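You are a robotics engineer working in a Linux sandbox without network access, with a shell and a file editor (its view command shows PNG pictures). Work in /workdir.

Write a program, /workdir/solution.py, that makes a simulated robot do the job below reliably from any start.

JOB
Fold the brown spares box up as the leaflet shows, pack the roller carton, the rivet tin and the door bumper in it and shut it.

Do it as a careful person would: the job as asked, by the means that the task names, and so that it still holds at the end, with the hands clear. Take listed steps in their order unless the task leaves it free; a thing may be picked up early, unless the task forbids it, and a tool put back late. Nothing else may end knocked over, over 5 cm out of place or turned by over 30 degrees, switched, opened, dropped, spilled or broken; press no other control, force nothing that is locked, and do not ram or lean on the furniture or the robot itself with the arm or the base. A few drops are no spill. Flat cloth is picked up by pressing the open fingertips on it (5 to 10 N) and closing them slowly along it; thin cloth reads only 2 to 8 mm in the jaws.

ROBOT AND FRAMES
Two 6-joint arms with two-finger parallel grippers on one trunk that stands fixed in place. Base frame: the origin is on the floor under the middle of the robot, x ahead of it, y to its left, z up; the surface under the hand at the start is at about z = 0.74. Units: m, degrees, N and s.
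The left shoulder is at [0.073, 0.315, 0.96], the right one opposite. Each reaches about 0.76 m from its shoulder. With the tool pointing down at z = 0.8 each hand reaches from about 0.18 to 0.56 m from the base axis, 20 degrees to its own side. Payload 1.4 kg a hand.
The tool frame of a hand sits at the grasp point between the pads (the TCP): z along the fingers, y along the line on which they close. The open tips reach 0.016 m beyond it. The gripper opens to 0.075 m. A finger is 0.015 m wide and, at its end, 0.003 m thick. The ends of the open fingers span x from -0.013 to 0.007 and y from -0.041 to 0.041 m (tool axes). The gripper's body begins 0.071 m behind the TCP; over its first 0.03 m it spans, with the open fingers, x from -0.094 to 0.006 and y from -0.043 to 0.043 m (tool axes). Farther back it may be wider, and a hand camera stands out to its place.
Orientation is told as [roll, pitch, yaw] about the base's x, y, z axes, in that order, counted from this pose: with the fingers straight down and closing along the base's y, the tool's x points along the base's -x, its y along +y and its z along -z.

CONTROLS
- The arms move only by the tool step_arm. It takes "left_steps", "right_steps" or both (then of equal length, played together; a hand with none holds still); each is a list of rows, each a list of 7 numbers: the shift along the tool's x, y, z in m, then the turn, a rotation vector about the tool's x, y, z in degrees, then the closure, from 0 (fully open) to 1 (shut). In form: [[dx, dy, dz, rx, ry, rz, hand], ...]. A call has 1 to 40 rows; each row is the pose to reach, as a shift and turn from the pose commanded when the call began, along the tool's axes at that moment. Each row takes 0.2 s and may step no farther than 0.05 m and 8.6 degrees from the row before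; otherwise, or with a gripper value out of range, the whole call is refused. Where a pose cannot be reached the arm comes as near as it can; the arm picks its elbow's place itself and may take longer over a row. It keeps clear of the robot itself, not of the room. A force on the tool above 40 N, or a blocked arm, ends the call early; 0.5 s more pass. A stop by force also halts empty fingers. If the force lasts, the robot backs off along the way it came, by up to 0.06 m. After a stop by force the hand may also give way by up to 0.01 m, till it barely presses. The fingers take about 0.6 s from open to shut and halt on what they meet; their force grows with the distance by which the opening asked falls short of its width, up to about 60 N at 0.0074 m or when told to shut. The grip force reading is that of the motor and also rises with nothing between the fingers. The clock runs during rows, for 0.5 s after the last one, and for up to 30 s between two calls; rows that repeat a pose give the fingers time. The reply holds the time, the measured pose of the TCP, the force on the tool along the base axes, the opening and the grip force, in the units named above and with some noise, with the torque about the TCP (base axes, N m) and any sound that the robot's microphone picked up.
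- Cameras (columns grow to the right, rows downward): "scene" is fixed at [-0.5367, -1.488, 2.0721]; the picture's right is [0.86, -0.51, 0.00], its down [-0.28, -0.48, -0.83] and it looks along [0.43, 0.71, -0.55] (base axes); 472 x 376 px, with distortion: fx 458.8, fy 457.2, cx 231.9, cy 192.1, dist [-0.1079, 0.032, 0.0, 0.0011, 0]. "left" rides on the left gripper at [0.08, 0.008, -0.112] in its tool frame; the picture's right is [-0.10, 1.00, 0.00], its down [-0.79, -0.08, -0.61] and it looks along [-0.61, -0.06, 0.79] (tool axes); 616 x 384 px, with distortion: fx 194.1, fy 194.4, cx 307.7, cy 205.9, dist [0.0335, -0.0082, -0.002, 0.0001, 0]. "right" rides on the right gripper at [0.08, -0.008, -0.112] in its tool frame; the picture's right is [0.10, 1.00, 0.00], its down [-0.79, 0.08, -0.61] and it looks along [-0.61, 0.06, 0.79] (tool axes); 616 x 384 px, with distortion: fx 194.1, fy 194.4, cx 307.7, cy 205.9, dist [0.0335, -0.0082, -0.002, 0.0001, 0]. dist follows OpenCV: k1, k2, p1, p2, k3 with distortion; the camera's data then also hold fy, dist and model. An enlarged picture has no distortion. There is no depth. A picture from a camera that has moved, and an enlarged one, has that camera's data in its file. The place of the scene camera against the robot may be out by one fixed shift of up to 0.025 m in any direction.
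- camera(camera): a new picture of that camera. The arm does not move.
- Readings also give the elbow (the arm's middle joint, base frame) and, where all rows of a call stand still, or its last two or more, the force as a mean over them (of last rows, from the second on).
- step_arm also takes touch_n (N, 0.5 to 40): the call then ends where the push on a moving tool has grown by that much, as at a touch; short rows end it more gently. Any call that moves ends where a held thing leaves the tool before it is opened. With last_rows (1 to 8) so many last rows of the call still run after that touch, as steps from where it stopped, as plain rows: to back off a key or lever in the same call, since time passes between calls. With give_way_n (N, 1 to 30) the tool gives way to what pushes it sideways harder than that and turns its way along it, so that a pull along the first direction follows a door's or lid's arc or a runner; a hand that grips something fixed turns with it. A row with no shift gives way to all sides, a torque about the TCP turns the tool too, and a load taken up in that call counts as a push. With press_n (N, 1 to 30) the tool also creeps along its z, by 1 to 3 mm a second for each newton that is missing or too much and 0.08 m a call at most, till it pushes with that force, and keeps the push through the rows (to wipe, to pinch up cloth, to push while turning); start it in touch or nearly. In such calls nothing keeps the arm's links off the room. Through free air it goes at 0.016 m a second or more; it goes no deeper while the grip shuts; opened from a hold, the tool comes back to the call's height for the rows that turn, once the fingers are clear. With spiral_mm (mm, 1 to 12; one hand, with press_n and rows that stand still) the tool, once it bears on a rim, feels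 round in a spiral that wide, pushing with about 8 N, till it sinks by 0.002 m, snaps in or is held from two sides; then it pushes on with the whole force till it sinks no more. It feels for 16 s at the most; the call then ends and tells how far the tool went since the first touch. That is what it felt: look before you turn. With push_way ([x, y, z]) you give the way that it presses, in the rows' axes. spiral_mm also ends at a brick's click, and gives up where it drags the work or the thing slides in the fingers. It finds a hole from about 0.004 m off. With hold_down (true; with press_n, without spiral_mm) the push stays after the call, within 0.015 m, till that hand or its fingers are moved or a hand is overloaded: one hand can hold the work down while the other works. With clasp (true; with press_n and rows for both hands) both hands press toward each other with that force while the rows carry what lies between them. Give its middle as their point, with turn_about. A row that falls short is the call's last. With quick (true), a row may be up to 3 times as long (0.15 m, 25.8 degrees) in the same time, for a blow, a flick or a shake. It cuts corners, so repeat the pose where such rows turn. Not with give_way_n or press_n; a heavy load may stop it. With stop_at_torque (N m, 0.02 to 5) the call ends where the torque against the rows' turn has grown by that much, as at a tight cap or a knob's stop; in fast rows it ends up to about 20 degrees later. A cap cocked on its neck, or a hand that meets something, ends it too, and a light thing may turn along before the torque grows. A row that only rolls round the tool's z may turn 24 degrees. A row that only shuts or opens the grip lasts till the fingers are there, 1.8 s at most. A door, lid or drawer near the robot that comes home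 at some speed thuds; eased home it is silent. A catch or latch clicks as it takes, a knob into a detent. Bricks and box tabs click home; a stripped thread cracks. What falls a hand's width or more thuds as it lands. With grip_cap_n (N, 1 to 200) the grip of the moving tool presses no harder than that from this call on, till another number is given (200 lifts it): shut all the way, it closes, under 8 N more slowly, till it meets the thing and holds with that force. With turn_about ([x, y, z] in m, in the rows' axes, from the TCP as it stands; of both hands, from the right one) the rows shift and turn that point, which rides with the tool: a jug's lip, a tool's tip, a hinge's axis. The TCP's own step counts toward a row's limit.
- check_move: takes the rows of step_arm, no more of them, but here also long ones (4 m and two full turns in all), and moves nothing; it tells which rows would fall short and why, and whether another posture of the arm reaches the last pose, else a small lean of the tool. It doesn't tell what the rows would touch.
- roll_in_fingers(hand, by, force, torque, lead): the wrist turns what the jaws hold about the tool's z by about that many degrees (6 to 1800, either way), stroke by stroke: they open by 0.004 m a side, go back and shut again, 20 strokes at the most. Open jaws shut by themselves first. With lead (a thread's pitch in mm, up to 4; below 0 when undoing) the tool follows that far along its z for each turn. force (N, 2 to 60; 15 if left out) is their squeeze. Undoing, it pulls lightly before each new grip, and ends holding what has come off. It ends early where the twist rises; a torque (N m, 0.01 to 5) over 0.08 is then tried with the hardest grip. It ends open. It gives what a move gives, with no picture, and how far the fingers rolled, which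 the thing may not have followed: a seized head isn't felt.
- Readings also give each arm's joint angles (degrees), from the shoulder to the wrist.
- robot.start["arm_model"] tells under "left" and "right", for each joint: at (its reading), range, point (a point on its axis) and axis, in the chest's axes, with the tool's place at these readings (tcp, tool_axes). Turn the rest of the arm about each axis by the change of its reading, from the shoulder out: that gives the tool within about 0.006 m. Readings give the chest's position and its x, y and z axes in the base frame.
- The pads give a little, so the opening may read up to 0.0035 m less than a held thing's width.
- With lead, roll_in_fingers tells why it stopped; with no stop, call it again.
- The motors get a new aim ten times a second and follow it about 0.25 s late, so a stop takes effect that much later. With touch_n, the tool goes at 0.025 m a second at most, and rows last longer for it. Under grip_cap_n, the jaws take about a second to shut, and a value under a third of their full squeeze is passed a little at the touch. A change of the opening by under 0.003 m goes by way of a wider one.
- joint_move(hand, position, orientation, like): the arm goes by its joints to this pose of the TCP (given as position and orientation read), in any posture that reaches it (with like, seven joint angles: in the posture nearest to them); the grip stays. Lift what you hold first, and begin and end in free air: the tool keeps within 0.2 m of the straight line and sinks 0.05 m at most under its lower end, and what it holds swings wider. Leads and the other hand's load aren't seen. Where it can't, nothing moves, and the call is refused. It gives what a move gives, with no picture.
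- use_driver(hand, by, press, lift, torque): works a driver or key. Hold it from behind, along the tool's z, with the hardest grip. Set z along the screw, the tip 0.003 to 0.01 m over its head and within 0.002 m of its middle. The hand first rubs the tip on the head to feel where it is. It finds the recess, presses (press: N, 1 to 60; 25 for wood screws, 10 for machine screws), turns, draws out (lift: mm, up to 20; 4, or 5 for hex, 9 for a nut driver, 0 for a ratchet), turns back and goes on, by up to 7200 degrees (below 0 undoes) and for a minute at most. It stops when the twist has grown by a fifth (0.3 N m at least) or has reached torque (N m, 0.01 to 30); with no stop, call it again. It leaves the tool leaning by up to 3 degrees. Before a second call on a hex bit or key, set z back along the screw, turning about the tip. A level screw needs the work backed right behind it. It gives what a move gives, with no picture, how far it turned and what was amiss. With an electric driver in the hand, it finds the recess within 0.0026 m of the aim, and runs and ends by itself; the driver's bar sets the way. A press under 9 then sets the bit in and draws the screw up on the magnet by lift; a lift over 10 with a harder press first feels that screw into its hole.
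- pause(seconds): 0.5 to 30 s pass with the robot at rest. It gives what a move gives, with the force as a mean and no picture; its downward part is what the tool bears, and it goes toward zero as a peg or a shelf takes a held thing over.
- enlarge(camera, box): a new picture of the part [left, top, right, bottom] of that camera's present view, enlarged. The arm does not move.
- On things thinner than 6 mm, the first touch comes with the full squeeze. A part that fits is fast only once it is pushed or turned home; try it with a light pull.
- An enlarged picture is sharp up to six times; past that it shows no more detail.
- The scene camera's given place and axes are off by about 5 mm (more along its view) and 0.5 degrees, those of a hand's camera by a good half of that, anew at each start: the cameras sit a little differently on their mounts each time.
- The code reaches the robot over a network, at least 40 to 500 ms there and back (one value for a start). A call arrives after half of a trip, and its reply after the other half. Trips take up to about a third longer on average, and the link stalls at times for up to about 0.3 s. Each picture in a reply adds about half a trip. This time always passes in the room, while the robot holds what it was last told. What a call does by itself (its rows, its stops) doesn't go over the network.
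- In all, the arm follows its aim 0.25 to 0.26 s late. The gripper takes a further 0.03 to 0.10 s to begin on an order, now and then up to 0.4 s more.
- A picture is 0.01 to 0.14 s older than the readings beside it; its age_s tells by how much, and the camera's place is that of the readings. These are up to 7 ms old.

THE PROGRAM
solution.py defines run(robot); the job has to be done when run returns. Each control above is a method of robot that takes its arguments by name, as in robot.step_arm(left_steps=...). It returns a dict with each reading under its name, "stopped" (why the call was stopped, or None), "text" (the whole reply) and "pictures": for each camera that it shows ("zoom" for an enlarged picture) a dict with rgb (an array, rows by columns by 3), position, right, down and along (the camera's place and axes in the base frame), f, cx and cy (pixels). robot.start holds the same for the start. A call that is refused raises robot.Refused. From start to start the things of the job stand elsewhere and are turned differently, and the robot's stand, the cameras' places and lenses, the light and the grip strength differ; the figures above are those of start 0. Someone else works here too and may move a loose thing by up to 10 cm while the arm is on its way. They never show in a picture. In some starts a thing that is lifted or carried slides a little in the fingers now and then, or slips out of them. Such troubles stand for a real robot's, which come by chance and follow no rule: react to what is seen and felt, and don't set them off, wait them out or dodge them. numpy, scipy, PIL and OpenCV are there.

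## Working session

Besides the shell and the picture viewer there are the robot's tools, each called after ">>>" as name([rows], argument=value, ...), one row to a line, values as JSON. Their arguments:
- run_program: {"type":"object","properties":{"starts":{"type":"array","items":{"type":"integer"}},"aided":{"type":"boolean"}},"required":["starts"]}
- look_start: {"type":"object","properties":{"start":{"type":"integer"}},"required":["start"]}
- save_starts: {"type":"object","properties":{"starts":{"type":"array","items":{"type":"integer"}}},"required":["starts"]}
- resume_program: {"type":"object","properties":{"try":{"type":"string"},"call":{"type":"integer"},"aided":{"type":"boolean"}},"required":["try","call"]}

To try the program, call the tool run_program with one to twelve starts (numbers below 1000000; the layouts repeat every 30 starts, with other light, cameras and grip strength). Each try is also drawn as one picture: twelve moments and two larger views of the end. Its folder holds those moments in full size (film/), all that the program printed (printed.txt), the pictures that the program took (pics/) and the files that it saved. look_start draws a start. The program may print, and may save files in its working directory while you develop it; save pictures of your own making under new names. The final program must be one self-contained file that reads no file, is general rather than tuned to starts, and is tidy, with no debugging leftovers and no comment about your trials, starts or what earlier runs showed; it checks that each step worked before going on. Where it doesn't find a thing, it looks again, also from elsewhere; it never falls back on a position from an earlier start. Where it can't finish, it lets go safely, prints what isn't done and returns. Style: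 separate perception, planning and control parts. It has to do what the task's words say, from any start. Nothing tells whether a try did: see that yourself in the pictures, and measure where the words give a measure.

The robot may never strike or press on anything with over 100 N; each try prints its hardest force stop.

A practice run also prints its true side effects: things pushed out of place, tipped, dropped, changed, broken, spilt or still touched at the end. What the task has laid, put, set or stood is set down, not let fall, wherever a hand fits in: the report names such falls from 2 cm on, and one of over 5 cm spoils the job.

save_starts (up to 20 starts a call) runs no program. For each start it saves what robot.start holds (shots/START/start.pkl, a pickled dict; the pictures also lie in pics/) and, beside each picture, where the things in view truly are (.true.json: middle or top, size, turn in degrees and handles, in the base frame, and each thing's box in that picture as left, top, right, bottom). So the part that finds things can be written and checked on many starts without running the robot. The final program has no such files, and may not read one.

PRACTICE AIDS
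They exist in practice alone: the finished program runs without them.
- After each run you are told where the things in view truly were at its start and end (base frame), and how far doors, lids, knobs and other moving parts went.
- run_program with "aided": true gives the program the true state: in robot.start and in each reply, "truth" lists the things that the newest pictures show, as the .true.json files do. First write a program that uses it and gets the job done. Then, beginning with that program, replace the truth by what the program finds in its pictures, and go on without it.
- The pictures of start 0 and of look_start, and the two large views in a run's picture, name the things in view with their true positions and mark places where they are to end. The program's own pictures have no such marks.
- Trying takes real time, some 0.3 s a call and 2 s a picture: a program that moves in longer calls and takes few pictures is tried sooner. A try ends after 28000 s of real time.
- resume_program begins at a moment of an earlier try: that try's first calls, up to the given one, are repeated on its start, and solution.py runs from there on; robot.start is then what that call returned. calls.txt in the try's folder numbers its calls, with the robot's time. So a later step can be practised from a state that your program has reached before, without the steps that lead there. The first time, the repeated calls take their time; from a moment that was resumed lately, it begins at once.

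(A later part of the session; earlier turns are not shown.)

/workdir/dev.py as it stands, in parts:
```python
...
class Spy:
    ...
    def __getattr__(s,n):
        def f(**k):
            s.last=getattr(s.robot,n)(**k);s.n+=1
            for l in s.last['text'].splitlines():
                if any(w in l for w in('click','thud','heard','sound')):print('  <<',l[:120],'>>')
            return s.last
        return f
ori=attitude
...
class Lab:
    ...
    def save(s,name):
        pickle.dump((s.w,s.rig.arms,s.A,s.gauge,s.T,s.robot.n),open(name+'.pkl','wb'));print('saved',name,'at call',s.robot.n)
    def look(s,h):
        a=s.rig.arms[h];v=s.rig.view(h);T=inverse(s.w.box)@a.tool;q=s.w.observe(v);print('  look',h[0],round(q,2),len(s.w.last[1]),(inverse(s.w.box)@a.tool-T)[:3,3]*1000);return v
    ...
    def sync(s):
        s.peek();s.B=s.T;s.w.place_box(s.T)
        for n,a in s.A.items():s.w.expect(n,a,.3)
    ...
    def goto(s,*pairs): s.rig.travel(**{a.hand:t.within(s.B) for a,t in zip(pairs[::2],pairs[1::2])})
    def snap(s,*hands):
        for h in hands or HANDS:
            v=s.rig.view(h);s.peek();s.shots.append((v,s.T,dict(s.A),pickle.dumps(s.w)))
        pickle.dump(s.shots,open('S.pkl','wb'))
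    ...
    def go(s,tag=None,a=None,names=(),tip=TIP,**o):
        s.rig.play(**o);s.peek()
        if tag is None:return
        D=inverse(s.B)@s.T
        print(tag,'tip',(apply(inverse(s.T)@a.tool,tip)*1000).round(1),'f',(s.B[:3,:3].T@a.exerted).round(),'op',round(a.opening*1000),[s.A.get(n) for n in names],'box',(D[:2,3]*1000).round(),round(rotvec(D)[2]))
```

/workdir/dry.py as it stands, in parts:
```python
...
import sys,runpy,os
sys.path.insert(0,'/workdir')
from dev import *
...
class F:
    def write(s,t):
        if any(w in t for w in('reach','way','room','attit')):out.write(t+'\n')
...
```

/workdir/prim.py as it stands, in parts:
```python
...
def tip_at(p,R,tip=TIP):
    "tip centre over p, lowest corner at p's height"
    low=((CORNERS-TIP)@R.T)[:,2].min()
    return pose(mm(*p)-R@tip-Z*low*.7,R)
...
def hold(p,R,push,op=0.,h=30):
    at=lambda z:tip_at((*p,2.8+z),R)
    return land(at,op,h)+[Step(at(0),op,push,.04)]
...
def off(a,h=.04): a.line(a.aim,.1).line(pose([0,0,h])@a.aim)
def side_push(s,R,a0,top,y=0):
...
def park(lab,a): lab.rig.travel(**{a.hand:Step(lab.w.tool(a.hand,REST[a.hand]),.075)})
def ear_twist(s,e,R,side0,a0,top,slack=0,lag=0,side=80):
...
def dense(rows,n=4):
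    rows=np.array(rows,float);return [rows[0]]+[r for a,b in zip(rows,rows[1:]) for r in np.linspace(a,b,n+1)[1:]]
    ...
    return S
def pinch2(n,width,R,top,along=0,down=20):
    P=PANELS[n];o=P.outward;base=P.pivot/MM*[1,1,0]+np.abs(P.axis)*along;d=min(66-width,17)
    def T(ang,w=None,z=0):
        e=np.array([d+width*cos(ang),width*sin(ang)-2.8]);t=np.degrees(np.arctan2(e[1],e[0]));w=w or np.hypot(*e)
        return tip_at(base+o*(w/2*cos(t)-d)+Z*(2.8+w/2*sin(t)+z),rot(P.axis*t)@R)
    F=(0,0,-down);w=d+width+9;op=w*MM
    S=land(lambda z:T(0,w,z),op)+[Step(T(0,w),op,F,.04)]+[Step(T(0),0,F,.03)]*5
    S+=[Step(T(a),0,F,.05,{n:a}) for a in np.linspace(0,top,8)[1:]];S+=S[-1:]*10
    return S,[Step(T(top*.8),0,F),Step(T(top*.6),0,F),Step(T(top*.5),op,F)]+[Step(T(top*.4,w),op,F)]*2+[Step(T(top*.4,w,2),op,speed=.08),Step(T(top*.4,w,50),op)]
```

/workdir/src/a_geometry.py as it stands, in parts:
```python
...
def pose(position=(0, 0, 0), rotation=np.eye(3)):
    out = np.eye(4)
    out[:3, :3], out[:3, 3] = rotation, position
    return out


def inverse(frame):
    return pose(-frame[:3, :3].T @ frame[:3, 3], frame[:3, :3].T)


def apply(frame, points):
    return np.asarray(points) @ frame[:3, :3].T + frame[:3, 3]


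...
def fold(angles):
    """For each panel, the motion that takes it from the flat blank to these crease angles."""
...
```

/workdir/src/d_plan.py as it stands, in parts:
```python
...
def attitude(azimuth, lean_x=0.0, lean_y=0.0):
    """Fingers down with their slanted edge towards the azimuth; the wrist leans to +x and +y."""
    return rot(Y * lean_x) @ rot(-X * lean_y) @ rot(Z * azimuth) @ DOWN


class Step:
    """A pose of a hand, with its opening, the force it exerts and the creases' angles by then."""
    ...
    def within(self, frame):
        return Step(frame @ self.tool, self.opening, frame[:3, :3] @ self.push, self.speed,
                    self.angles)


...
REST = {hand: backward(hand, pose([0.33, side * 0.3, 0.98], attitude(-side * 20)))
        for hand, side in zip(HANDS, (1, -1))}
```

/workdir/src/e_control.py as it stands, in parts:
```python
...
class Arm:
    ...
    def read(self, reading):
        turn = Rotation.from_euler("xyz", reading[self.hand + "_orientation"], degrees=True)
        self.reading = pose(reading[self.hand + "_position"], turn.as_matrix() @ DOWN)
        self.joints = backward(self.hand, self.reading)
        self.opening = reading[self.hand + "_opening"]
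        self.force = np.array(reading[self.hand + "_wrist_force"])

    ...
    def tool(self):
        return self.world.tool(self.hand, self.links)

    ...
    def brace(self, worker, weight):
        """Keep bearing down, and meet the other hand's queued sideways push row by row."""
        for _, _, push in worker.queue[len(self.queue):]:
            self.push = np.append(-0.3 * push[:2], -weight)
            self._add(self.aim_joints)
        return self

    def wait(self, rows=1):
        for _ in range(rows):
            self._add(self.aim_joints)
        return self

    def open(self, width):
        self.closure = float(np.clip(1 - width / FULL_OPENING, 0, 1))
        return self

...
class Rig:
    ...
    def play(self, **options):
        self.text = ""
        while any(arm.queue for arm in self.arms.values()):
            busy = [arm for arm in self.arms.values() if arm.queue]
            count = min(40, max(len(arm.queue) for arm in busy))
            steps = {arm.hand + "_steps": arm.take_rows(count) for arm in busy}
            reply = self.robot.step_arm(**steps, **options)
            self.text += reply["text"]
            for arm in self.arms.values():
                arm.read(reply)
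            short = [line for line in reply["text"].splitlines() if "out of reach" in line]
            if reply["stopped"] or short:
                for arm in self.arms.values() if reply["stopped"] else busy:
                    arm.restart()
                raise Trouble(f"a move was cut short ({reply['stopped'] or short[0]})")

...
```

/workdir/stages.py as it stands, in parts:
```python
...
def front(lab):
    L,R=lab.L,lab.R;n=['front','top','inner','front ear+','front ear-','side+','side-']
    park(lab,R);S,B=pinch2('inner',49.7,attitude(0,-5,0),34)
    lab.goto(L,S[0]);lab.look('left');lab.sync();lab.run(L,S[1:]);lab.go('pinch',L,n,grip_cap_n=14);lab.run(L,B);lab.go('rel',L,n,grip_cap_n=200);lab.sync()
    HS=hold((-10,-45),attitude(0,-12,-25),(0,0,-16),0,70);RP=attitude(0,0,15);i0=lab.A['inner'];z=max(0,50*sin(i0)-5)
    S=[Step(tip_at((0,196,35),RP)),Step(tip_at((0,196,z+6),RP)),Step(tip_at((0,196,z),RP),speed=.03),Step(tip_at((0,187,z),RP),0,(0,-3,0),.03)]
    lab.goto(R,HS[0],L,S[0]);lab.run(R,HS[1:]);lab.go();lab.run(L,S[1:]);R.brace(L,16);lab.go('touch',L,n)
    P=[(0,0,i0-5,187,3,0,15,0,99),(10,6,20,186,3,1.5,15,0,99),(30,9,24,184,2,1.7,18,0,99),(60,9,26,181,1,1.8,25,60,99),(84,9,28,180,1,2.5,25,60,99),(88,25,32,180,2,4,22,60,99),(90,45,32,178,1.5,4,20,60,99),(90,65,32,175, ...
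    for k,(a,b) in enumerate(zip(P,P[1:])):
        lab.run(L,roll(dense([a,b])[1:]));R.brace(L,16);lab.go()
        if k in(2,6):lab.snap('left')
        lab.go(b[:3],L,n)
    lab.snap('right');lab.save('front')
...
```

```bash
cd /workdir
cat >> prim.py <<'E'
def two_tips(rows,x=0,n=4,speed=.05):
    "rows: yA,zA,lean,opening,fy,fz"
    S=[]
    for y,z,lean,op,fy,fz in dense(rows,n)[1:]:
        R=attitude(0,0,lean);S.append(Step(pose(mm(x,y,z)-R@(TIP-Y*op*MM/2),R),op*MM,(0,fy,fz),speed))
    return S
def onp(f,t,i,r):
    return tuple((apply(fold(dict(front=f,top=t,inner=i))['inner'],mm(0,136.3+r,0))/MM+[0,2*max(0,sin(f+t+i)),0])[1:])
def span(a,zB,yB=78):
    d=np.array([yB-a[0],a[1]-zB]);return (*a,np.degrees(np.arctan2(d[1],d[0])),np.hypot(*d))
E
cat > solution.py <<'E'
import sys
sys.path.insert(0,'/workdir')
from stages import *
def lift(lab):
    L,R=lab.L,lab.R;n=['front','top','inner','front ear+','front ear-','side+','side-']
    park(lab,R);S,B=pinch2('inner',49.7,attitude(0,-5,0),42,-12)
    lab.goto(L,S[0]);lab.look('left');lab.sync();lab.run(L,S[1:]);lab.go('pinch',L,n,grip_cap_n=14);lab.run(L,B);lab.go('rel',L,n,grip_cap_n=200);lab.sync()
    HS=hold((-10,-45),attitude(0,-12,-25),(0,0,-16),0,70);RP=attitude(0,0,15);i0=lab.A['inner']+lab.A['top'];z=max(0,52*sin(i0)-5)
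    S=[Step(tip_at((0,196,35),RP)),Step(tip_at((0,196,z+6),RP)),Step(tip_at((0,196,z),RP),speed=.03),Step(tip_at((0,187,z),RP),0,(0,-3,0),.03)]
    lab.goto(R,HS[0],L,S[0]);lab.run(R,HS[1:]);lab.go();lab.run(L,S[1:])
    lab.run(L,two_tips([(187,z,15,0,-3,0),(*onp(10,9,9,50),15,0,-3,1),(*onp(30,12,12,48),18,0,-2.5,1),(*onp(55,14,12,46),22,36,-2,0),(*onp(80,16,12,45),22,36,-2,-.5)]))
    R.brace(L,16);lab.go();lab.snap('left');lab.go('up',L,n);lab.save('up')
def run(robot):
    lab=Lab(robot,load='030_start24/ears');L,R=lab.L,lab.R;n=['front','top','inner','front ear+','front ear-','side+','side-']
    lift(lab)
    P=[(*onp(80,16,12,45),22,36,-2,-.5),(*onp(90,25,20,44),22,36,-2,-4),(*onp(88,42,25,42),15,36,-1,-4),(*onp(88,60,20,41),5,36,-1,-6),(*onp(88,88,6,41),-3,36,-2,-18),None,
       (*onp(88,75,25,41),-8,50,-1,-4),(*span(onp(88,75,30,40),30,80),-1,-4),(*span(onp(90,80,50,40),22),-6,-4),(*span(onp(90,85,70,39),19),-8,-4),(*span(onp(90,90,80,38),17),-8,-4),(67.8,16,0,10.2,-7,-6),(69,14,0,7,-6,-8)]
    P=[p or P[k-1] for k,p in enumerate(P)]
    for a,b in zip(P,P[1:]):
        lab.run(L,two_tips([a,b]));L.wait(30*(a==b));R.brace(L,16);lab.go(np.round(b[:4]),L,n,TIP-Y*b[3]*MM/2)
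    lab.snap();L.open(.04).wait(3);off(L,.07);lab.go('rel',L,n);off(R,.07);lab.go();lab.save('inner')
E
BOX="pose([.368,-.043,.74],rot(Z*-4))" python dry.py
```

```text
(no output)
```

>>> resume_program(try="030_start24", call=104, aided=true)

```text
start 24: the program ran to its end; ended at 538 s after 26 calls; force stops 0; side effects: none; picture: runs/032_start24/film.png
truly, at the start (base frame, m): brown spares box middle [0.443, 0.001, 0.741], turned -176.0 degrees; roller carton middle [0.434, 0.289, 0.751], turned -118.0 degrees; brown spares box inside top [0.443, 0.0, 0.743], turned -176.0 degrees; rivet tin middle [0.554, 0.323, 0.75], turned -109.0 degrees; door bumper middle [0.408, -0.417, 0.75], turned 85.0 degrees; brown spares box right front ear middle [0.319, 0.096, 0.741], turned to -0.0 degrees (shut 90.0, open 0.0); brown spares box wall top middle [0.435, 0.134, 0.741], turned to -0.0 degrees (shut 90.0, open 0.0); brown spares box inner wall middle [0.433, 0.164, 0.741], turned to -0.0 degrees (shut 90.0, open 0.0); brown spares box front wall middle [0.437, 0.104, 0.741], turned to -0.0 degrees (shut 90.0, open 0.0); brown spares box right side middle [0.325, -0.006, 0.741], turned to 0.0 degrees (shut 90.0, open 0.0); brown spares box right back ear middle [0.332, -0.109, 0.741], turned to 0.0 degrees (shut 90.0, open 0.0); brown spares box right lid wing middle [0.35, -0.21, 0.741], turned to 0.0 degrees (shut 90.0, open 0.0); brown spares box back wall middle [0.45, -0.102, 0.741], turned to -0.0 degrees (shut 90.0, open 0.0); brown spares box left front ear middle [0.554, 0.111, 0.741], turned to -0.0 degrees (shut 90.0, open 0.0); brown spares box lid middle [0.457, -0.2, 0.741], turned to 0.0 degrees (shut 90.0, open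 0.0); brown spares box left side middle [0.561, 0.009, 0.741], turned to 0.0 degrees (shut 90.0, open 0.0)
truly, at the end (base frame, m): brown spares box middle [0.375, -0.038, 0.741], turned 177.0 degrees; roller carton middle [0.434, 0.289, 0.751], turned -118.0 degrees; brown spares box inside top [0.374, -0.039, 0.743], turned 177.0 degrees; rivet tin middle [0.554, 0.323, 0.75], turned -109.0 degrees; door bumper middle [0.408, -0.417, 0.75], turned 85.0 degrees; brown spares box right back ear middle [0.303, -0.114, 0.773], turned to 77.7 degrees (shut 90.0, open 0.0); brown spares box back wall middle [0.369, -0.141, 0.742], turned to 0.1 degrees (shut 90.0, open 0.0); brown spares box left back ear middle [0.437, -0.121, 0.772], turned to 76.9 degrees (shut 90.0, open 0.0); brown spares box right side middle [0.278, -0.033, 0.768], turned to 79.5 degrees (shut 90.0, open 0.0); brown spares box right front ear middle [0.31, 0.045, 0.773], turned to 77.3 degrees (shut 90.0, open 0.0); brown spares box left front ear middle [0.445, 0.038, 0.772], turned to 78.0 degrees (shut 90.0, open 0.0); brown spares box left side middle [0.469, -0.042, 0.768], turned to 82.3 degrees (shut 90.0, open 0.0); brown spares box front wall middle [0.38, 0.066, 0.742], turned to 0.0 degrees (shut 90.0, open 0.0); brown spares box wall top middle [0.381, 0.095, 0.742], turned to 3.3 degrees (shut 90.0, open 0.0); brown spares box inner wall middle [0.382, 0.125, 0.743], turned to -1.1 degrees (shut 90.0, open 0.0); brown spares box lid middle [0.365, -0.239, 0.742], turned to -0.1 degrees (shut 90.0, open 0.0)
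truly, parts that move: brown spares box right front ear turns from 90 (shut) to 0 (open) degrees: -0 at the start, -0 to 77.7 on the way, 77.3 at the end; brown spares box wall top turns from 90 (shut) to 0 (open) degrees: -0 at the start, -0.5 to 3.3 on the way, 3.3 at the end; brown spares box inner wall turns from 90 (shut) to 0 (open) degrees: -0 at the start, -1.2 to 0.6 on the way, -1.1 at the end; brown spares box front wall turns from 90 (shut) to 0 (open) degrees: -0 at the start, -0.1 to -0 on the way, 0 at the end; brown spares box right side turns from 90 (shut) to 0 (open) degrees: 0 at the start, 0 to 79.6 on the way, 79.5 at the end; brown spares box right back ear turns from 90 (shut) to 0 (open) degrees: 0 at the start, 0 to 78.1 on the way, 77.7 at the end; brown spares box right lid wing turns from 90 (shut) to 0 (open) degrees: 0 at the start, 0 to 0.1 on the way, 0.1 at the end; brown spares box back wall turns from 90 (shut) to 0 (open) degrees: -0 at the start, -0 to 0.2 on the way, 0.1 at the end
  look l 0.93 122 [-1.7 -1.2  0.6]
pinch tip [-17.4 128.3   5.8] f [  1.   1. -17.] op 9 [-0.1, 3.0, -1.2, 78.1, 77.4, 82.4, 79.5] box [5. 2.] 2
rel tip [-10.4 152.  107. ] f [  4.   0. -23.] op 74 [-0.0, 3.2, -1.2, 78.0, 77.4, 82.4, 79.5] box [5. 4.] 2
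up tip [ -0.1  79.5 144.7] f [  3. -12. -18.] op 36 [0.0, 3.3, -1.2, 78.0, 77.4, 82.3, 79.5] box [1. 2.] 0
saved up at call 114
[45. 93. 22. 36.] tip [ -4.5  41.3 128.2] f [  3. -12. -18.] op 36 [0.0, 3.3, -1.2, 78.0, 77.4, 82.3, 79.5] box [1. 2.] 0
[37. 78. 15. 36.] tip [ -3.8  37.2 110.9] f [  2.  -9. -18.] op 36 [0.0, 3.3, -1.2, 78.0, 77.4, 82.3, 79.5] box [1. 2.] 0
[33. 68.  5. 36.] tip [-4.5 34.1 94.8] f [  2.  -6. -18.] op 36 [0.0, 3.3, -1.2, 78.0, 77.4, 82.3, 79.5] box [1. 2.] 0
[30. 54. -3. 36.] tip [-11.2  33.9  45.8] f [  1.  -3. -17.] op 36 [0.0, 3.3, -1.2, 78.0, 77.4, 82.3, 79.5] box [1. 2.] 0
[30. 54. -3. 36.] tip [-11.   33.   45.8] f [  1.  -3. -17.] op 36 [0.0, 3.3, -1.2, 78.0, 77.4, 82.3, 79.5] box [1. 2.] 0
[31. 52. -8. 50.] tip [-2.4 24.3 81.8] f [  2.  -3. -16.] op 50 [0.0, 3.3, -1.2, 78.0, 77.4, 82.3, 79.5] box [1. 2.] 0
[32. 48. 21. 51.] tip [-6.6 36.  78.8] f [  2. -11. -19.] op 51 [0.0, 3.3, -1.2, 78.0, 77.4, 82.3, 79.5] box [1. 2.] 0
[38. 31. 12. 41.] tip [-1.9  7.1 75.3] f [  2. -10. -17.] op 41 [0.0, 3.3, -1.2, 78.0, 77.4, 82.3, 79.5] box [1. 2.] 0
[51. 20.  2. 27.] tip [ 3.5  0.1 65.6] f [  2.  -8. -16.] op 26 [0.0, 3.3, -1.1, 78.0, 77.4, 82.3, 79.5] box [1. 2.] 0
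[61. 17. -1. 17.] tip [ 6.1  6.9 61.8] f [  3.  -7. -17.] op 17 [0.0, 3.3, -1.1, 78.0, 77.4, 82.3, 79.5] box [1. 2.] 0
[68. 16.  0. 10.] tip [ 1.7 22.  52.6] f [  3.  -7. -17.] op 10 [0.0, 3.3, -1.1, 78.0, 77.4, 82.3, 79.5] box [1. 2.] 0
[69 14  0  7] tip [-2.8 31.3 43.4] f [  2.  -6. -17.] op 8 [0.0, 3.3, -1.1, 78.0, 77.4, 82.3, 79.5] box [1. 2.] 0
rel tip [  0.3  65.8 124.5] f [  3.  -4. -16.] op 40 [0.0, 3.3, -1.1, 78.0, 77.3, 82.3, 79.5] box [1. 2.] 0
saved inner at call 130
```

```bash
cd /workdir && python - <<'E'
s=open('dev.py').read()
s=s.replace("""s.last=getattr(s.robot,n)(**k);s.n+=1
""","""s.last=getattr(s.robot,n)(**k);s.n+=1
            open('texts.txt','a').write(f'--- {s.n} {n} {s.last.get("stopped")}\\n'+s.last['text']+'\\n')
""")
open('dev.py','w').write(s)
E
cp solution.py exp_front.py
cat > solution.py <<'E'
import sys
sys.path.insert(0,'/workdir')
from stages import *
def run(robot):
    lab=Lab(robot,load='030_start24/ears');L,R=lab.L,lab.R;n=['front','top','inner','front ear+','front ear-','side+','side-']
    park(lab,R);S,B=pinch2('inner',49.7,attitude(0,-5,0),42,-12)
    lab.goto(L,S[0]);lab.look('left');lab.sync();lab.run(L,S[1:]);print(len(L.queue));lab.go('pinch',L,n,grip_cap_n=14);lab.run(L,B);print(len(L.queue));lab.go('rel',L,n,grip_cap_n=200);lab.sync()
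E
```

```text
(no output)
```

>>> resume_program(try="030_start24", call=104, aided=true)

```text
start 24: the program ran to its end; ended at 491 s after 5 calls; force stops 0; side effects: none; picture: runs/033_start24/film.png
truly, at the start (base frame, m): brown spares box middle [0.443, 0.001, 0.741], turned -176.0 degrees; roller carton middle [0.434, 0.289, 0.751], turned -118.0 degrees; brown spares box inside top [0.443, 0.0, 0.743], turned -176.0 degrees; rivet tin middle [0.554, 0.323, 0.75], turned -109.0 degrees; door bumper middle [0.408, -0.417, 0.75], turned 85.0 degrees; brown spares box right front ear middle [0.319, 0.096, 0.741], turned to -0.0 degrees (shut 90.0, open 0.0); brown spares box wall top middle [0.435, 0.134, 0.741], turned to -0.0 degrees (shut 90.0, open 0.0); brown spares box inner wall middle [0.433, 0.164, 0.741], turned to -0.0 degrees (shut 90.0, open 0.0); brown spares box front wall middle [0.437, 0.104, 0.741], turned to -0.0 degrees (shut 90.0, open 0.0); brown spares box right side middle [0.325, -0.006, 0.741], turned to 0.0 degrees (shut 90.0, open 0.0); brown spares box right back ear middle [0.332, -0.109, 0.741], turned to 0.0 degrees (shut 90.0, open 0.0); brown spares box right lid wing middle [0.35, -0.21, 0.741], turned to 0.0 degrees (shut 90.0, open 0.0); brown spares box back wall middle [0.45, -0.102, 0.741], turned to -0.0 degrees (shut 90.0, open 0.0); brown spares box left front ear middle [0.554, 0.111, 0.741], turned to -0.0 degrees (shut 90.0, open 0.0); brown spares box lid middle [0.457, -0.2, 0.741], turned to 0.0 degrees (shut 90.0, open 0.0); brown spares box left side middle [0.561, 0.009, 0.741], turned to 0.0 degrees (shut 90.0, open 0.0)
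truly, at the end (base frame, m): brown spares box middle [0.372, -0.041, 0.742], turned 177.0 degrees; roller carton middle [0.434, 0.289, 0.751], turned -118.0 degrees; brown spares box inside top [0.372, -0.042, 0.743], turned 177.0 degrees; rivet tin middle [0.554, 0.323, 0.75], turned -109.0 degrees; door bumper middle [0.408, -0.417, 0.75], turned 85.0 degrees; brown spares box inner wall middle [0.382, 0.122, 0.743], turned to -0.8 degrees (shut 90.0, open 0.0); brown spares box wall top middle [0.38, 0.092, 0.742], turned to 3.3 degrees (shut 90.0, open 0.0); brown spares box front wall middle [0.378, 0.063, 0.742], turned to -0.0 degrees (shut 90.0, open 0.0); brown spares box right front ear middle [0.309, 0.043, 0.773], turned to 77.5 degrees (shut 90.0, open 0.0); brown spares box left front ear middle [0.444, 0.035, 0.772], turned to 77.1 degrees (shut 90.0, open 0.0); brown spares box right side middle [0.276, -0.035, 0.768], turned to 79.5 degrees (shut 90.0, open 0.0); brown spares box left side middle [0.467, -0.046, 0.768], turned to 82.3 degrees (shut 90.0, open 0.0); brown spares box lid flap middle [0.355, -0.335, 0.742], turned to 0.1 degrees (shut 90.0, open 0.0); brown spares box right back ear middle [0.3, -0.116, 0.773], turned to 77.8 degrees (shut 90.0, open 0.0); brown spares box lid middle [0.361, -0.242, 0.741], turned to 0.0 degrees (shut 90.0, open 0.0); brown spares box left back ear middle [0.434, -0.124, 0.772], turned to 76.9 degrees (shut 90.0, open 0.0)
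truly, parts that move: brown spares box right front ear turns from 90 (shut) to 0 (open) degrees: -0 at the start, -0 to 77.7 on the way, 77.5 at the end; brown spares box wall top turns from 90 (shut) to 0 (open) degrees: -0 at the start, -0.5 to 3.3 on the way, 3.3 at the end; brown spares box inner wall turns from 90 (shut) to 0 (open) degrees: -0 at the start, -0.8 to 0.6 on the way, -0.8 at the end; brown spares box front wall turns from 90 (shut) to 0 (open) degrees: -0 at the start, -0.1 to -0 on the way, -0 at the end; brown spares box right side turns from 90 (shut) to 0 (open) degrees: 0 at the start, 0 to 79.6 on the way, 79.5 at the end; brown spares box right back ear turns from 90 (shut) to 0 (open) degrees: 0 at the start, 0 to 78.1 on the way, 77.8 at the end; brown spares box right lid wing turns from 90 (shut) to 0 (open) degrees: 0 at the start, 0 to 0.1 on the way, 0.1 at the end; brown spares box back wall turns from 90 (shut) to 0 (open) degrees: -0 at the start, -0 to 0.1 on the way, 0 at the end
  look l 0.92 122 [-1.9 -1.3  0.3]
35
pinch tip [-17.2 124.9   3.2] f [  1.   1. -16.] op 0 [-0.1, 3.2, -0.8, 77.1, 77.5, 82.3, 79.5] box [4. 4.] 1
11
rel tip [-13.2 156.2  57.8] f [0. 0. 1.] op 75 [-0.0, 3.3, -0.8, 77.1, 77.5, 82.3, 79.5] box [4. 4.] 1
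```

```bash
cd /workdir && grep -v -E "^(right_|chest|left_(elbow|ft|joint|orient))" runs/033_start24/texts.txt | cut -c1-420 | grep -v truth | tail -42
```

```text
--- 105 step_arm None
clock: 477.4
left_position: [0.3761, 0.1185, 0.8307]
left_wrist_force: [2.8, -1.6, -2.1]
left_opening: 0.0398
left_grip_force: 0.1
right joints allow a turn about the tool's z of: [140.0, -100.0]
--- 106 step_arm None
clock: 478.7
left_position: [0.3609, 0.1103, 0.7892]
left_wrist_force: [-2.6, 0.2, 3.0]
left_opening: 0.0749
left_grip_force: 0.0
left joints allow a turn about the tool's z of: [150.0, -90.0]
--- 107 camera None
taken
--- 108 step_arm None
clock: 487.7
left_position: [0.3593, 0.0737, 0.7577]
left_wrist_force: [-2.4, 0.6, 17.2]
left_mean force: [-1.99, 2.88, 18.56]
left_opening: 0.0
left_grip_force: 0.1
left joints allow a turn about the tool's z of: [170.0, -70.0]
--- 109 step_arm None
clock: 490.7
left_position: [0.3659, 0.1102, 0.8164]
left_wrist_force: [0.0, 0.1, -2.6]
left_opening: 0.0749
left_grip_force: 0.0
left joints allow a turn about the tool's z of: [150.0, -90.0]
```

```bash
cd /workdir
sed -i 's/def pinch2(n,width,R,top,along=0,down=20):/def pinch2(n,width,R,top,along=0,down=21,d=15):/; s/;d=min(66-width,17)//' prim.py
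sed -i "s/pinch2('inner',49.7,attitude(0,-5,0),42,-12)/pinch2('inner',49.7,attitude(0,-5,0),27,-12,d=10)/" exp_front.py; cp exp_front.py solution.py
```

```text
(no output)
```

>>> resume_program(try="030_start24", call=104, aided=true)

```text
start 24: the program ran to its end; ended at 537 s after 26 calls; force stops 0; side effects: none; picture: runs/034_start24/film.png
truly, at the start (base frame, m): brown spares box middle [0.443, 0.001, 0.741], turned -176.0 degrees; roller carton middle [0.434, 0.289, 0.751], turned -118.0 degrees; brown spares box inside top [0.443, 0.0, 0.743], turned -176.0 degrees; rivet tin middle [0.554, 0.323, 0.75], turned -109.0 degrees; door bumper middle [0.408, -0.417, 0.75], turned 85.0 degrees; brown spares box right front ear middle [0.319, 0.096, 0.741], turned to -0.0 degrees (shut 90.0, open 0.0); brown spares box wall top middle [0.435, 0.134, 0.741], turned to -0.0 degrees (shut 90.0, open 0.0); brown spares box inner wall middle [0.433, 0.164, 0.741], turned to -0.0 degrees (shut 90.0, open 0.0); brown spares box front wall middle [0.437, 0.104, 0.741], turned to -0.0 degrees (shut 90.0, open 0.0); brown spares box right side middle [0.325, -0.006, 0.741], turned to 0.0 degrees (shut 90.0, open 0.0); brown spares box right back ear middle [0.332, -0.109, 0.741], turned to 0.0 degrees (shut 90.0, open 0.0); brown spares box right lid wing middle [0.35, -0.21, 0.741], turned to 0.0 degrees (shut 90.0, open 0.0); brown spares box back wall middle [0.45, -0.102, 0.741], turned to -0.0 degrees (shut 90.0, open 0.0); brown spares box left front ear middle [0.554, 0.111, 0.741], turned to -0.0 degrees (shut 90.0, open 0.0); brown spares box lid middle [0.457, -0.2, 0.741], turned to 0.0 degrees (shut 90.0, open 0.0);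 brown spares box left side middle [0.561, 0.009, 0.741], turned to 0.0 degrees (shut 90.0, open 0.0)
truly, at the end (base frame, m): brown spares box middle [0.368, -0.044, 0.741], turned 175.0 degrees; roller carton middle [0.434, 0.289, 0.751], turned -118.0 degrees; brown spares box inside top [0.368, -0.046, 0.743], turned 175.0 degrees; rivet tin middle [0.554, 0.323, 0.75], turned -109.0 degrees; door bumper middle [0.408, -0.417, 0.75], turned 85.0 degrees; brown spares box right back ear middle [0.294, -0.118, 0.773], turned to 77.7 degrees (shut 90.0, open 0.0); brown spares box right front ear middle [0.307, 0.041, 0.773], turned to 77.3 degrees (shut 90.0, open 0.0); brown spares box left front ear middle [0.443, 0.034, 0.772], turned to 69.1 degrees (shut 90.0, open 0.0); brown spares box front wall middle [0.376, 0.059, 0.742], turned to 0.9 degrees (shut 90.0, open 0.0); brown spares box back wall middle [0.36, -0.147, 0.742], turned to 0.1 degrees (shut 90.0, open 0.0); brown spares box left back ear middle [0.429, -0.129, 0.772], turned to 76.8 degrees (shut 90.0, open 0.0); brown spares box right side middle [0.272, -0.036, 0.768], turned to 79.5 degrees (shut 90.0, open 0.0); brown spares box wall top middle [0.379, 0.089, 0.742], turned to 0.1 degrees (shut 90.0, open 0.0); brown spares box inner wall middle [0.381, 0.118, 0.743], turned to 0.7 degrees (shut 90.0, open 0.0); brown spares box left side middle [0.464, -0.051, 0.768], turned to 80.7 degrees (shut 90.0, open 0.0); brown spares box lid middle [0.352, -0.245, 0.742], turned to -0.1 degrees (shut 90.0, open 0.0)
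truly, parts that move: brown spares box right front ear turns from 90 (shut) to 0 (open) degrees: -0 at the start, -0 to 77.7 on the way, 77.3 at the end; brown spares box wall top turns from 90 (shut) to 0 (open) degrees: -0 at the start, -0.5 to 12.5 on the way, 0.1 at the end; brown spares box inner wall turns from 90 (shut) to 0 (open) degrees: -0 at the start, -0 to 12.7 on the way, 0.7 at the end; brown spares box front wall turns from 90 (shut) to 0 (open) degrees: -0 at the start, -0.2 to 1 on the way, 0.9 at the end; brown spares box right side turns from 90 (shut) to 0 (open) degrees: 0 at the start, 0 to 79.6 on the way, 79.5 at the end; brown spares box right back ear turns from 90 (shut) to 0 (open) degrees: 0 at the start, 0 to 78.1 on the way, 77.7 at the end; brown spares box right lid wing turns from 90 (shut) to 0 (open) degrees: 0 at the start, 0 to 0.1 on the way, 0.1 at the end; brown spares box back wall turns from 90 (shut) to 0 (open) degrees: -0 at the start, -0 to 0.1 on the way, 0.1 at the end
  look l 0.93 123 [-1.8 -1.4  0.6]
pinch tip [-15.1 151.8  12.8] f [  1.   0. -21.] op 58 [-0.2, 12.5, 12.7, 77.8, 77.6, 80.6, 79.5] box [-1.  3.] 0
rel tip [-12.1 165.5  55.5] f [ 0. -0.  1.] op 68 [-0.0, -0.4, 0.8, 77.6, 77.4, 80.6, 79.5] box [-0. -2.] 0
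up tip [-0.9 81.7 98.4] f [0. 0. 0.] op 36 [1.0, 0.1, 0.7, 77.6, 77.3, 80.6, 79.5] box [-0.  0.] 0
saved up at call 114
[45. 93. 22. 36.] tip [-4.4 43.7 81.5] f [0. 0. 0.] op 36 [0.9, 0.1, 0.7, 77.6, 77.3, 80.6, 79.5] box [-0.  0.] 0
[37. 78. 15. 36.] tip [-3.1 39.  66.5] f [-0.  0.  0.] op 36 [0.9, 0.1, 0.7, 77.6, 77.3, 80.6, 79.5] box [-0.  0.] 0
[33. 68.  5. 36.] tip [-4.4 34.5 49.9] f [-0.  0.  0.] op 36 [0.9, 0.1, 0.7, 77.6, 77.3, 80.6, 79.5] box [-0.  0.] 0
[30. 54. -3. 36.] tip [-5.7 30.2  2.5] f [-0.  0. -0.] op 36 [0.9, 0.1, 0.7, 77.6, 77.3, 80.6, 79.5] box [-0.  0.] 0
[30. 54. -3. 36.] tip [-6.  30.2  2.2] f [-0.  0. -0.] op 36 [0.9, 0.1, 0.7, 77.6, 77.3, 80.6, 79.5] box [-0.  0.] 0
[31. 52. -8. 50.] tip [-3.1 26.2 29.3] f [ 1. -0.  3.] op 50 [0.9, 0.1, 0.7, 77.6, 77.3, 80.6, 79.5] box [-0.  0.] 0
[32. 48. 21. 51.] tip [-6.  36.7 33.4] f [ 0. -0.  1.] op 51 [0.9, 0.1, 0.7, 77.6, 77.3, 80.6, 79.5] box [-0.  0.] 0
[38. 31. 12. 41.] tip [ 0.5  8.4 31.2] f [0. 0. 0.] op 41 [0.9, 0.1, 0.7, 77.6, 77.3, 80.6, 79.5] box [-0.  0.] 0
[51. 20.  2. 27.] tip [ 6.7 -0.2 22.5] f [-0.  0.  0.] op 27 [0.9, 0.1, 0.7, 77.6, 77.3, 80.6, 79.5] box [-0.  0.] 0
[61. 17. -1. 17.] tip [ 8.   7.3 17.4] f [-0.  0.  0.] op 17 [0.9, 0.1, 0.7, 77.6, 77.3, 80.6, 79.5] box [-0.  0.] 0
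[68. 16.  0. 10.] tip [ 5.8 21.2 11.5] f [ 0.  0. -1.] op 10 [0.9, 0.1, 0.7, 77.6, 77.3, 80.6, 79.5] box [-0.  0.] 0
[69 14  0  7] tip [ 2.2 28.   3.2] f [ 0.  1. -1.] op 7 [0.9, 0.1, 0.7, 77.6, 77.3, 80.6, 79.5] box [-0.  1.] 0
rel tip [-2.3 67.9 79.4] f [1. 1. 2.] op 40 [0.9, 0.1, 0.7, 69.1, 77.3, 80.7, 79.5] box [-0.  1.] 0
saved inner at call 130
```

```bash
cd /workdir
cat > stages.py <<'E'
from prim import *
FN=['front','top','inner','front ear+','front ear-','side+','side-']
def edges(lab):
    L,R=lab.L,lab.R
    for P,H,n,w,att,top,al,d in((L,R,'inner',49.7,(0,-3,0),44,0,11),(L,R,'side-',52.5,(-90,0,10),30,30,14),(R,L,'side+',52.5,(90,0,-8),28,-30,14),(R,L,'flap',45,(0,-3,0),34,0,14)):
        if n in('inner','side+'):park(lab,H)
        S,B=pinch2(n,w,attitude(*att),top,al,20,d)
        lab.goto(P,S[0]);lab.look(P.hand);lab.sync();lab.run(P,S[1:]);lab.go('pinch',P,[n],grip_cap_n=14);lab.run(P,B);lab.go('rel',P,[n],grip_cap_n=200);lab.sync();lab.snap(P.hand)
    lab.save('edges')
def sides(lab):
    L,R=lab.L,lab.R
    for s,P,H,k,RP,RH in((1,R,L,-1,(75,-8,-25),(50,-5,5)),(-1,L,R,1,(-90,12,25),(10,0,-15))):
        n='side'+'+-'[s<0]
        HS=hold((-s*30,-65*k),attitude(*RH),(0,0,-18),.06,70)
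        S,B=side_push(s,attitude(*RP),lab.A[n],140,15*k)
        lab.goto(H,HS[0],P,S[0]);lab.run(H,HS[1:]);lab.go();lab.snap(P.hand)
        lab.run(P,S).wait(35);H.brace(P,18);lab.go()
        lab.run(P,B);H.brace(P,18);lab.go('rest',P,[n]);lab.sync()
        off(H,.07);lab.go();lab.snap()
    lab.save('sides')
def ears(lab,top=135):
    L,R=lab.L,lab.R
    for e,P,H in((-1,R,L),(1,L,R)):
        HS=hold((0,-165 if e>0 else 100),attitude(e*10,-10,-e*15),(0,0,-16),0,70)
        lab.goto(H,HS[0],P,Step(lab.w.tool(P.hand,REST[P.hand]),.075).within(inverse(lab.B)));lab.run(H,HS[1:]);lab.go()
        for s,az,sl,ly in((1,-90,0,15),(-1,90,30,12)):
            n=[('front','back')[e<0]+' ear'+'+-'[s<0],'side'+'+-'[s<0]]
            S,B=ear_twist(s,e,attitude(az*e,0,ly*e),lab.A[n[1]] or 80,0,top,sl)
            lab.goto(P,S[0]);lab.snap(P.hand)
            lab.run(P,S[1:]+B);lab.go('rest',P,n,grip_cap_n=200)
            lab.sync();lab.snap(P.hand)
        off(H,.07);lab.go()
    lab.save('ears')
def lift(lab):
    L,R=lab.L,lab.R;n=FN
    HS=hold((-10,-45),attitude(0,-12,-25),(0,0,-16),0,70);RP=attitude(0,0,15);i0=lab.A['inner']+lab.A['top'];z=max(0,52*sin(i0)-8)
    S=[Step(tip_at((0,196,35),RP)),Step(tip_at((0,196,z+6),RP)),Step(tip_at((0,196,z),RP),speed=.03),Step(tip_at((0,186,z),RP),0,(0,-3,0),.03)]
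    lab.goto(R,HS[0],L,S[0]);lab.run(R,HS[1:]);lab.go();lab.run(L,S[1:])
    lab.run(L,two_tips([(186,z,15,0,-3,0),(*onp(10,12,12,47),15,0,-3,1),(*onp(30,15,15,46),18,0,-2.5,1),(*onp(55,15,15,45),22,36,-2,0),(*onp(80,16,15,45),22,36,-2,-.5)]))
    R.brace(L,16);lab.go();lab.snap('left');lab.go('up',L,n);lab.save('up')
    assert lab.A['front']>40 or not lab.robot.last['truth']
def rollin(lab):
    L,R=lab.L,lab.R;n=FN
    P=[(*onp(80,16,15,45),22,36,-2,-.5),(*onp(90,25,25,44),22,36,-2,-4),(*onp(88,42,25,42),15,36,-1,-4),(*onp(88,60,20,41),5,36,-1,-6),(*onp(88,88,6,41),-3,36,-2,-18),None,
       (*onp(88,75,25,41),-8,50,-1,-4),(*span(onp(88,75,30,40),30,80),-1,-4),(*span(onp(90,80,50,40),22),-6,-4),(*span(onp(90,85,70,39),19),-8,-4),(*span(onp(90,90,80,38),17),-8,-4),(67.8,16,0,10.2,-7,-6),(69,14,0,7,-6,-8)]
    P=[p or P[k-1] for k,p in enumerate(P)]
    for a,b in zip(P,P[1:]):
        lab.run(L,two_tips([a,b]));L.wait(30*(a==b));R.brace(L,16);lab.go(np.round(b[:4]),L,n,TIP-Y*b[3]*MM/2)
    lab.snap();L.open(.04).wait(3);off(L,.07);lab.go('rel',L,n);off(R,.07);lab.go();lab.save('inner')
E
cat > solution.py <<'E'
import sys
sys.path.insert(0,'/workdir')
from stages import *
def run(robot):
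    lab=Lab(robot,load='025_start24/drag')
    edges(lab);sides(lab);ears(lab);lift(lab);rollin(lab)
E
python - <<'E'
s=open('src/e_control.py').read()
s=s.replace('''if "out of reach" in line]''','''if "out of reach" in line or "commanded pose is now" in line]''')
open('src/e_control.py','w').write(s)
E
BOX="pose([.38,-.04,.74],rot(Z*0))" python dry.py
```

```text
   !! call 42 {'joint left': (13, 16)}
   !! call 43 {'joint left': (12, 26)}
   !! call 44 {'joint left': (12, 2)}
```

>>> resume_program(try="025_start24", call=6, aided=true)

```text
start 24: the program crashed; ended at 30 s after 5 calls; force stops 1, the hardest at 40 N; side effects: wp box inner is still touched; picture: runs/035_start24/film.png
truly, at the start (base frame, m): brown spares box middle [0.443, 0.001, 0.741], turned -176.0 degrees; roller carton middle [0.434, 0.289, 0.751], turned -118.0 degrees; brown spares box inside top [0.443, 0.0, 0.743], turned -176.0 degrees; rivet tin middle [0.554, 0.323, 0.75], turned -109.0 degrees; door bumper middle [0.408, -0.417, 0.75], turned 85.0 degrees; brown spares box right front ear middle [0.319, 0.096, 0.741], turned to -0.0 degrees (shut 90.0, open 0.0); brown spares box wall top middle [0.435, 0.134, 0.741], turned to -0.0 degrees (shut 90.0, open 0.0); brown spares box inner wall middle [0.433, 0.164, 0.741], turned to -0.0 degrees (shut 90.0, open 0.0); brown spares box front wall middle [0.437, 0.104, 0.741], turned to -0.0 degrees (shut 90.0, open 0.0); brown spares box right side middle [0.325, -0.006, 0.741], turned to 0.0 degrees (shut 90.0, open 0.0); brown spares box right back ear middle [0.332, -0.109, 0.741], turned to 0.0 degrees (shut 90.0, open 0.0); brown spares box right lid wing middle [0.35, -0.21, 0.741], turned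 to 0.0 degrees (shut 90.0, open 0.0); brown spares box back wall middle [0.45, -0.102, 0.741], turned to -0.0 degrees (shut 90.0, open 0.0); brown spares box left front ear middle [0.554, 0.111, 0.741], turned to -0.0 degrees (shut 90.0, open 0.0); brown spares box lid middle [0.457, -0.2, 0.741], turned to 0.0 degrees (shut 90.0, open 0.0); brown spares box left side middle [0.561, 0.009, 0.741], turned to 0.0 degrees (shut 90.0, open 0.0)
truly, at the end (base frame, m): brown spares box middle [0.373, -0.058, 0.742], turned -180.0 degrees; roller carton middle [0.434, 0.289, 0.751], turned -118.0 degrees; brown spares box inside top [0.373, -0.06, 0.743], turned -180.0 degrees; rivet tin middle [0.554, 0.323, 0.75], turned -109.0 degrees; door bumper middle [0.408, -0.417, 0.75], turned 85.0 degrees; brown spares box inner wall middle [0.372, 0.104, 0.746], turned to 9.3 degrees (shut 90.0, open 0.0); brown spares box wall top middle [0.372, 0.075, 0.741], turned to 0.6 degrees (shut 90.0, open 0.0); brown spares box front wall middle [0.372, 0.045, 0.742], turned to -0.9 degrees (shut 90.0, open 0.0); brown spares box left front ear middle [0.49, 0.045, 0.742], turned to 0.0 degrees (shut 90.0, open 0.0); brown spares box right front ear middle [0.254, 0.044, 0.742], turned to 0.1 degrees (shut 90.0, open 0.0); brown spares box left side middle [0.491, -0.057, 0.742], turned to -0.0 degrees (shut 90.0, open 0.0); brown spares box right side middle [0.255, -0.059, 0.742], turned to 0.2 degrees (shut 90.0, open 0.0); brown spares box lid middle [0.374, -0.259, 0.742], turned to 0.1 degrees (shut 90.0, open 0.0); brown spares box lid flap middle [0.375, -0.353, 0.742], turned to 0.2 degrees (shut 90.0, open 0.0); brown spares box right lid wing middle [0.267, -0.263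, 0.742], turned to 0.1 degrees (shut 90.0, open 0.0); brown spares box back wall middle [0.374, -0.161, 0.742], turned to 0.1 degrees (shut 90.0, open 0.0)
truly, parts that move: brown spares box right front ear turns from 90 (shut) to 0 (open) degrees: -0 at the start, -0 to 0.1 on the way, 0.1 at the end; brown spares box wall top turns from 90 (shut) to 0 (open) degrees: -0 at the start, -0 to 13.2 on the way, 0.6 at the end; brown spares box inner wall turns from 90 (shut) to 0 (open) degrees: -0 at the start, -0 to 27 on the way, 9.3 at the end; brown spares box front wall turns from 90 (shut) to 0 (open) degrees: -0 at the start, -0.9 to -0 on the way, -0.9 at the end; brown spares box right side turns from 90 (shut) to 0 (open) degrees: 0 at the start, 0 to 0.2 on the way, 0.2 at the end; brown spares box right back ear turns from 90 (shut) to 0 (open) degrees: 0 at the start, 0 to 0 on the way, 0 at the end; brown spares box right lid wing turns from 90 (shut) to 0 (open) degrees: 0 at the start, 0 to 0.1 on the way, 0.1 at the end; brown spares box back wall turns from 90 (shut) to 0 (open) degrees: -0 at the start, -0.1 to 0.1 on the way, 0.1 at the end
  look l 0.94 143 [-1.  -1.4  0.9]
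pinch tip [ -3.3 153.6  20.5] f [  0.  -1. -20.] op 52 [27.0] box [-0.  1.] 0
Traceback (most recent call last):
  File "solution.py", line 6, in run
    edges(lab);sides(lab);ears(lab);lift(lab);rollin(lab)
    ~~~~~^^^^^
  File "/workdir/stages.py", line 8, in edges
    lab.goto(P,S[0]);lab.look(P.hand);lab.sync();lab.run(P,S[1:]);lab.go('pinch',P,[n],grip_cap_n=14);lab.run(P,B);lab.go('rel',P,[n],grip_cap_n=200);lab.sync();lab.snap(P.hand)
                                                                                                                   ~~~~~~^^^^^^^^^^^^^^^^^^^^^^^^^^^^
  File "/workdir/dev.py", line 104, in go
    s.rig.play(**o);s.peek()
    ~~~~~~~~~~^^^^^
  File "/workdir/src/e_control.py", line 140, in play
    raise Trouble(f"a move was cut short ({reply['stopped'] or short[0]})")
d_plan.Trouble: a move was cut short (stopped in row 3 (left hand): the force on the tool passed its limit at 40 N (the readings are from after the stop); the commanded pose is now the measured one)
```

```bash
cd /workdir && python - <<'E'
s=open('prim.py').read()
a="    return S,[Step(T(top*.8),0,F),Step(T(top*.6),0,F),Step(T(top*.5),op,F)]+[Step(T(top*.4,w),op,F)]*2+[Step(T(top*.4,w,2),op,speed=.08),Step(T(top*.4,w,50),op)]"
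assert a in s
s=s.replace(a,"    return S,[Step(T(top,w),op,F,.03)]*2+[Step(T(top,w,2),op,speed=.08),Step(T(top,w,20),op),Step(T(top*.3,w,50),op)]")
open('prim.py','w').write(s)
s=open('stages.py').read()
s=s.replace("lab.go('rel',P,[n],grip_cap_n=200)","lab.go('rel',P,[n])")
open('stages.py','w').write(s)
E
```

```text
(no output)
```

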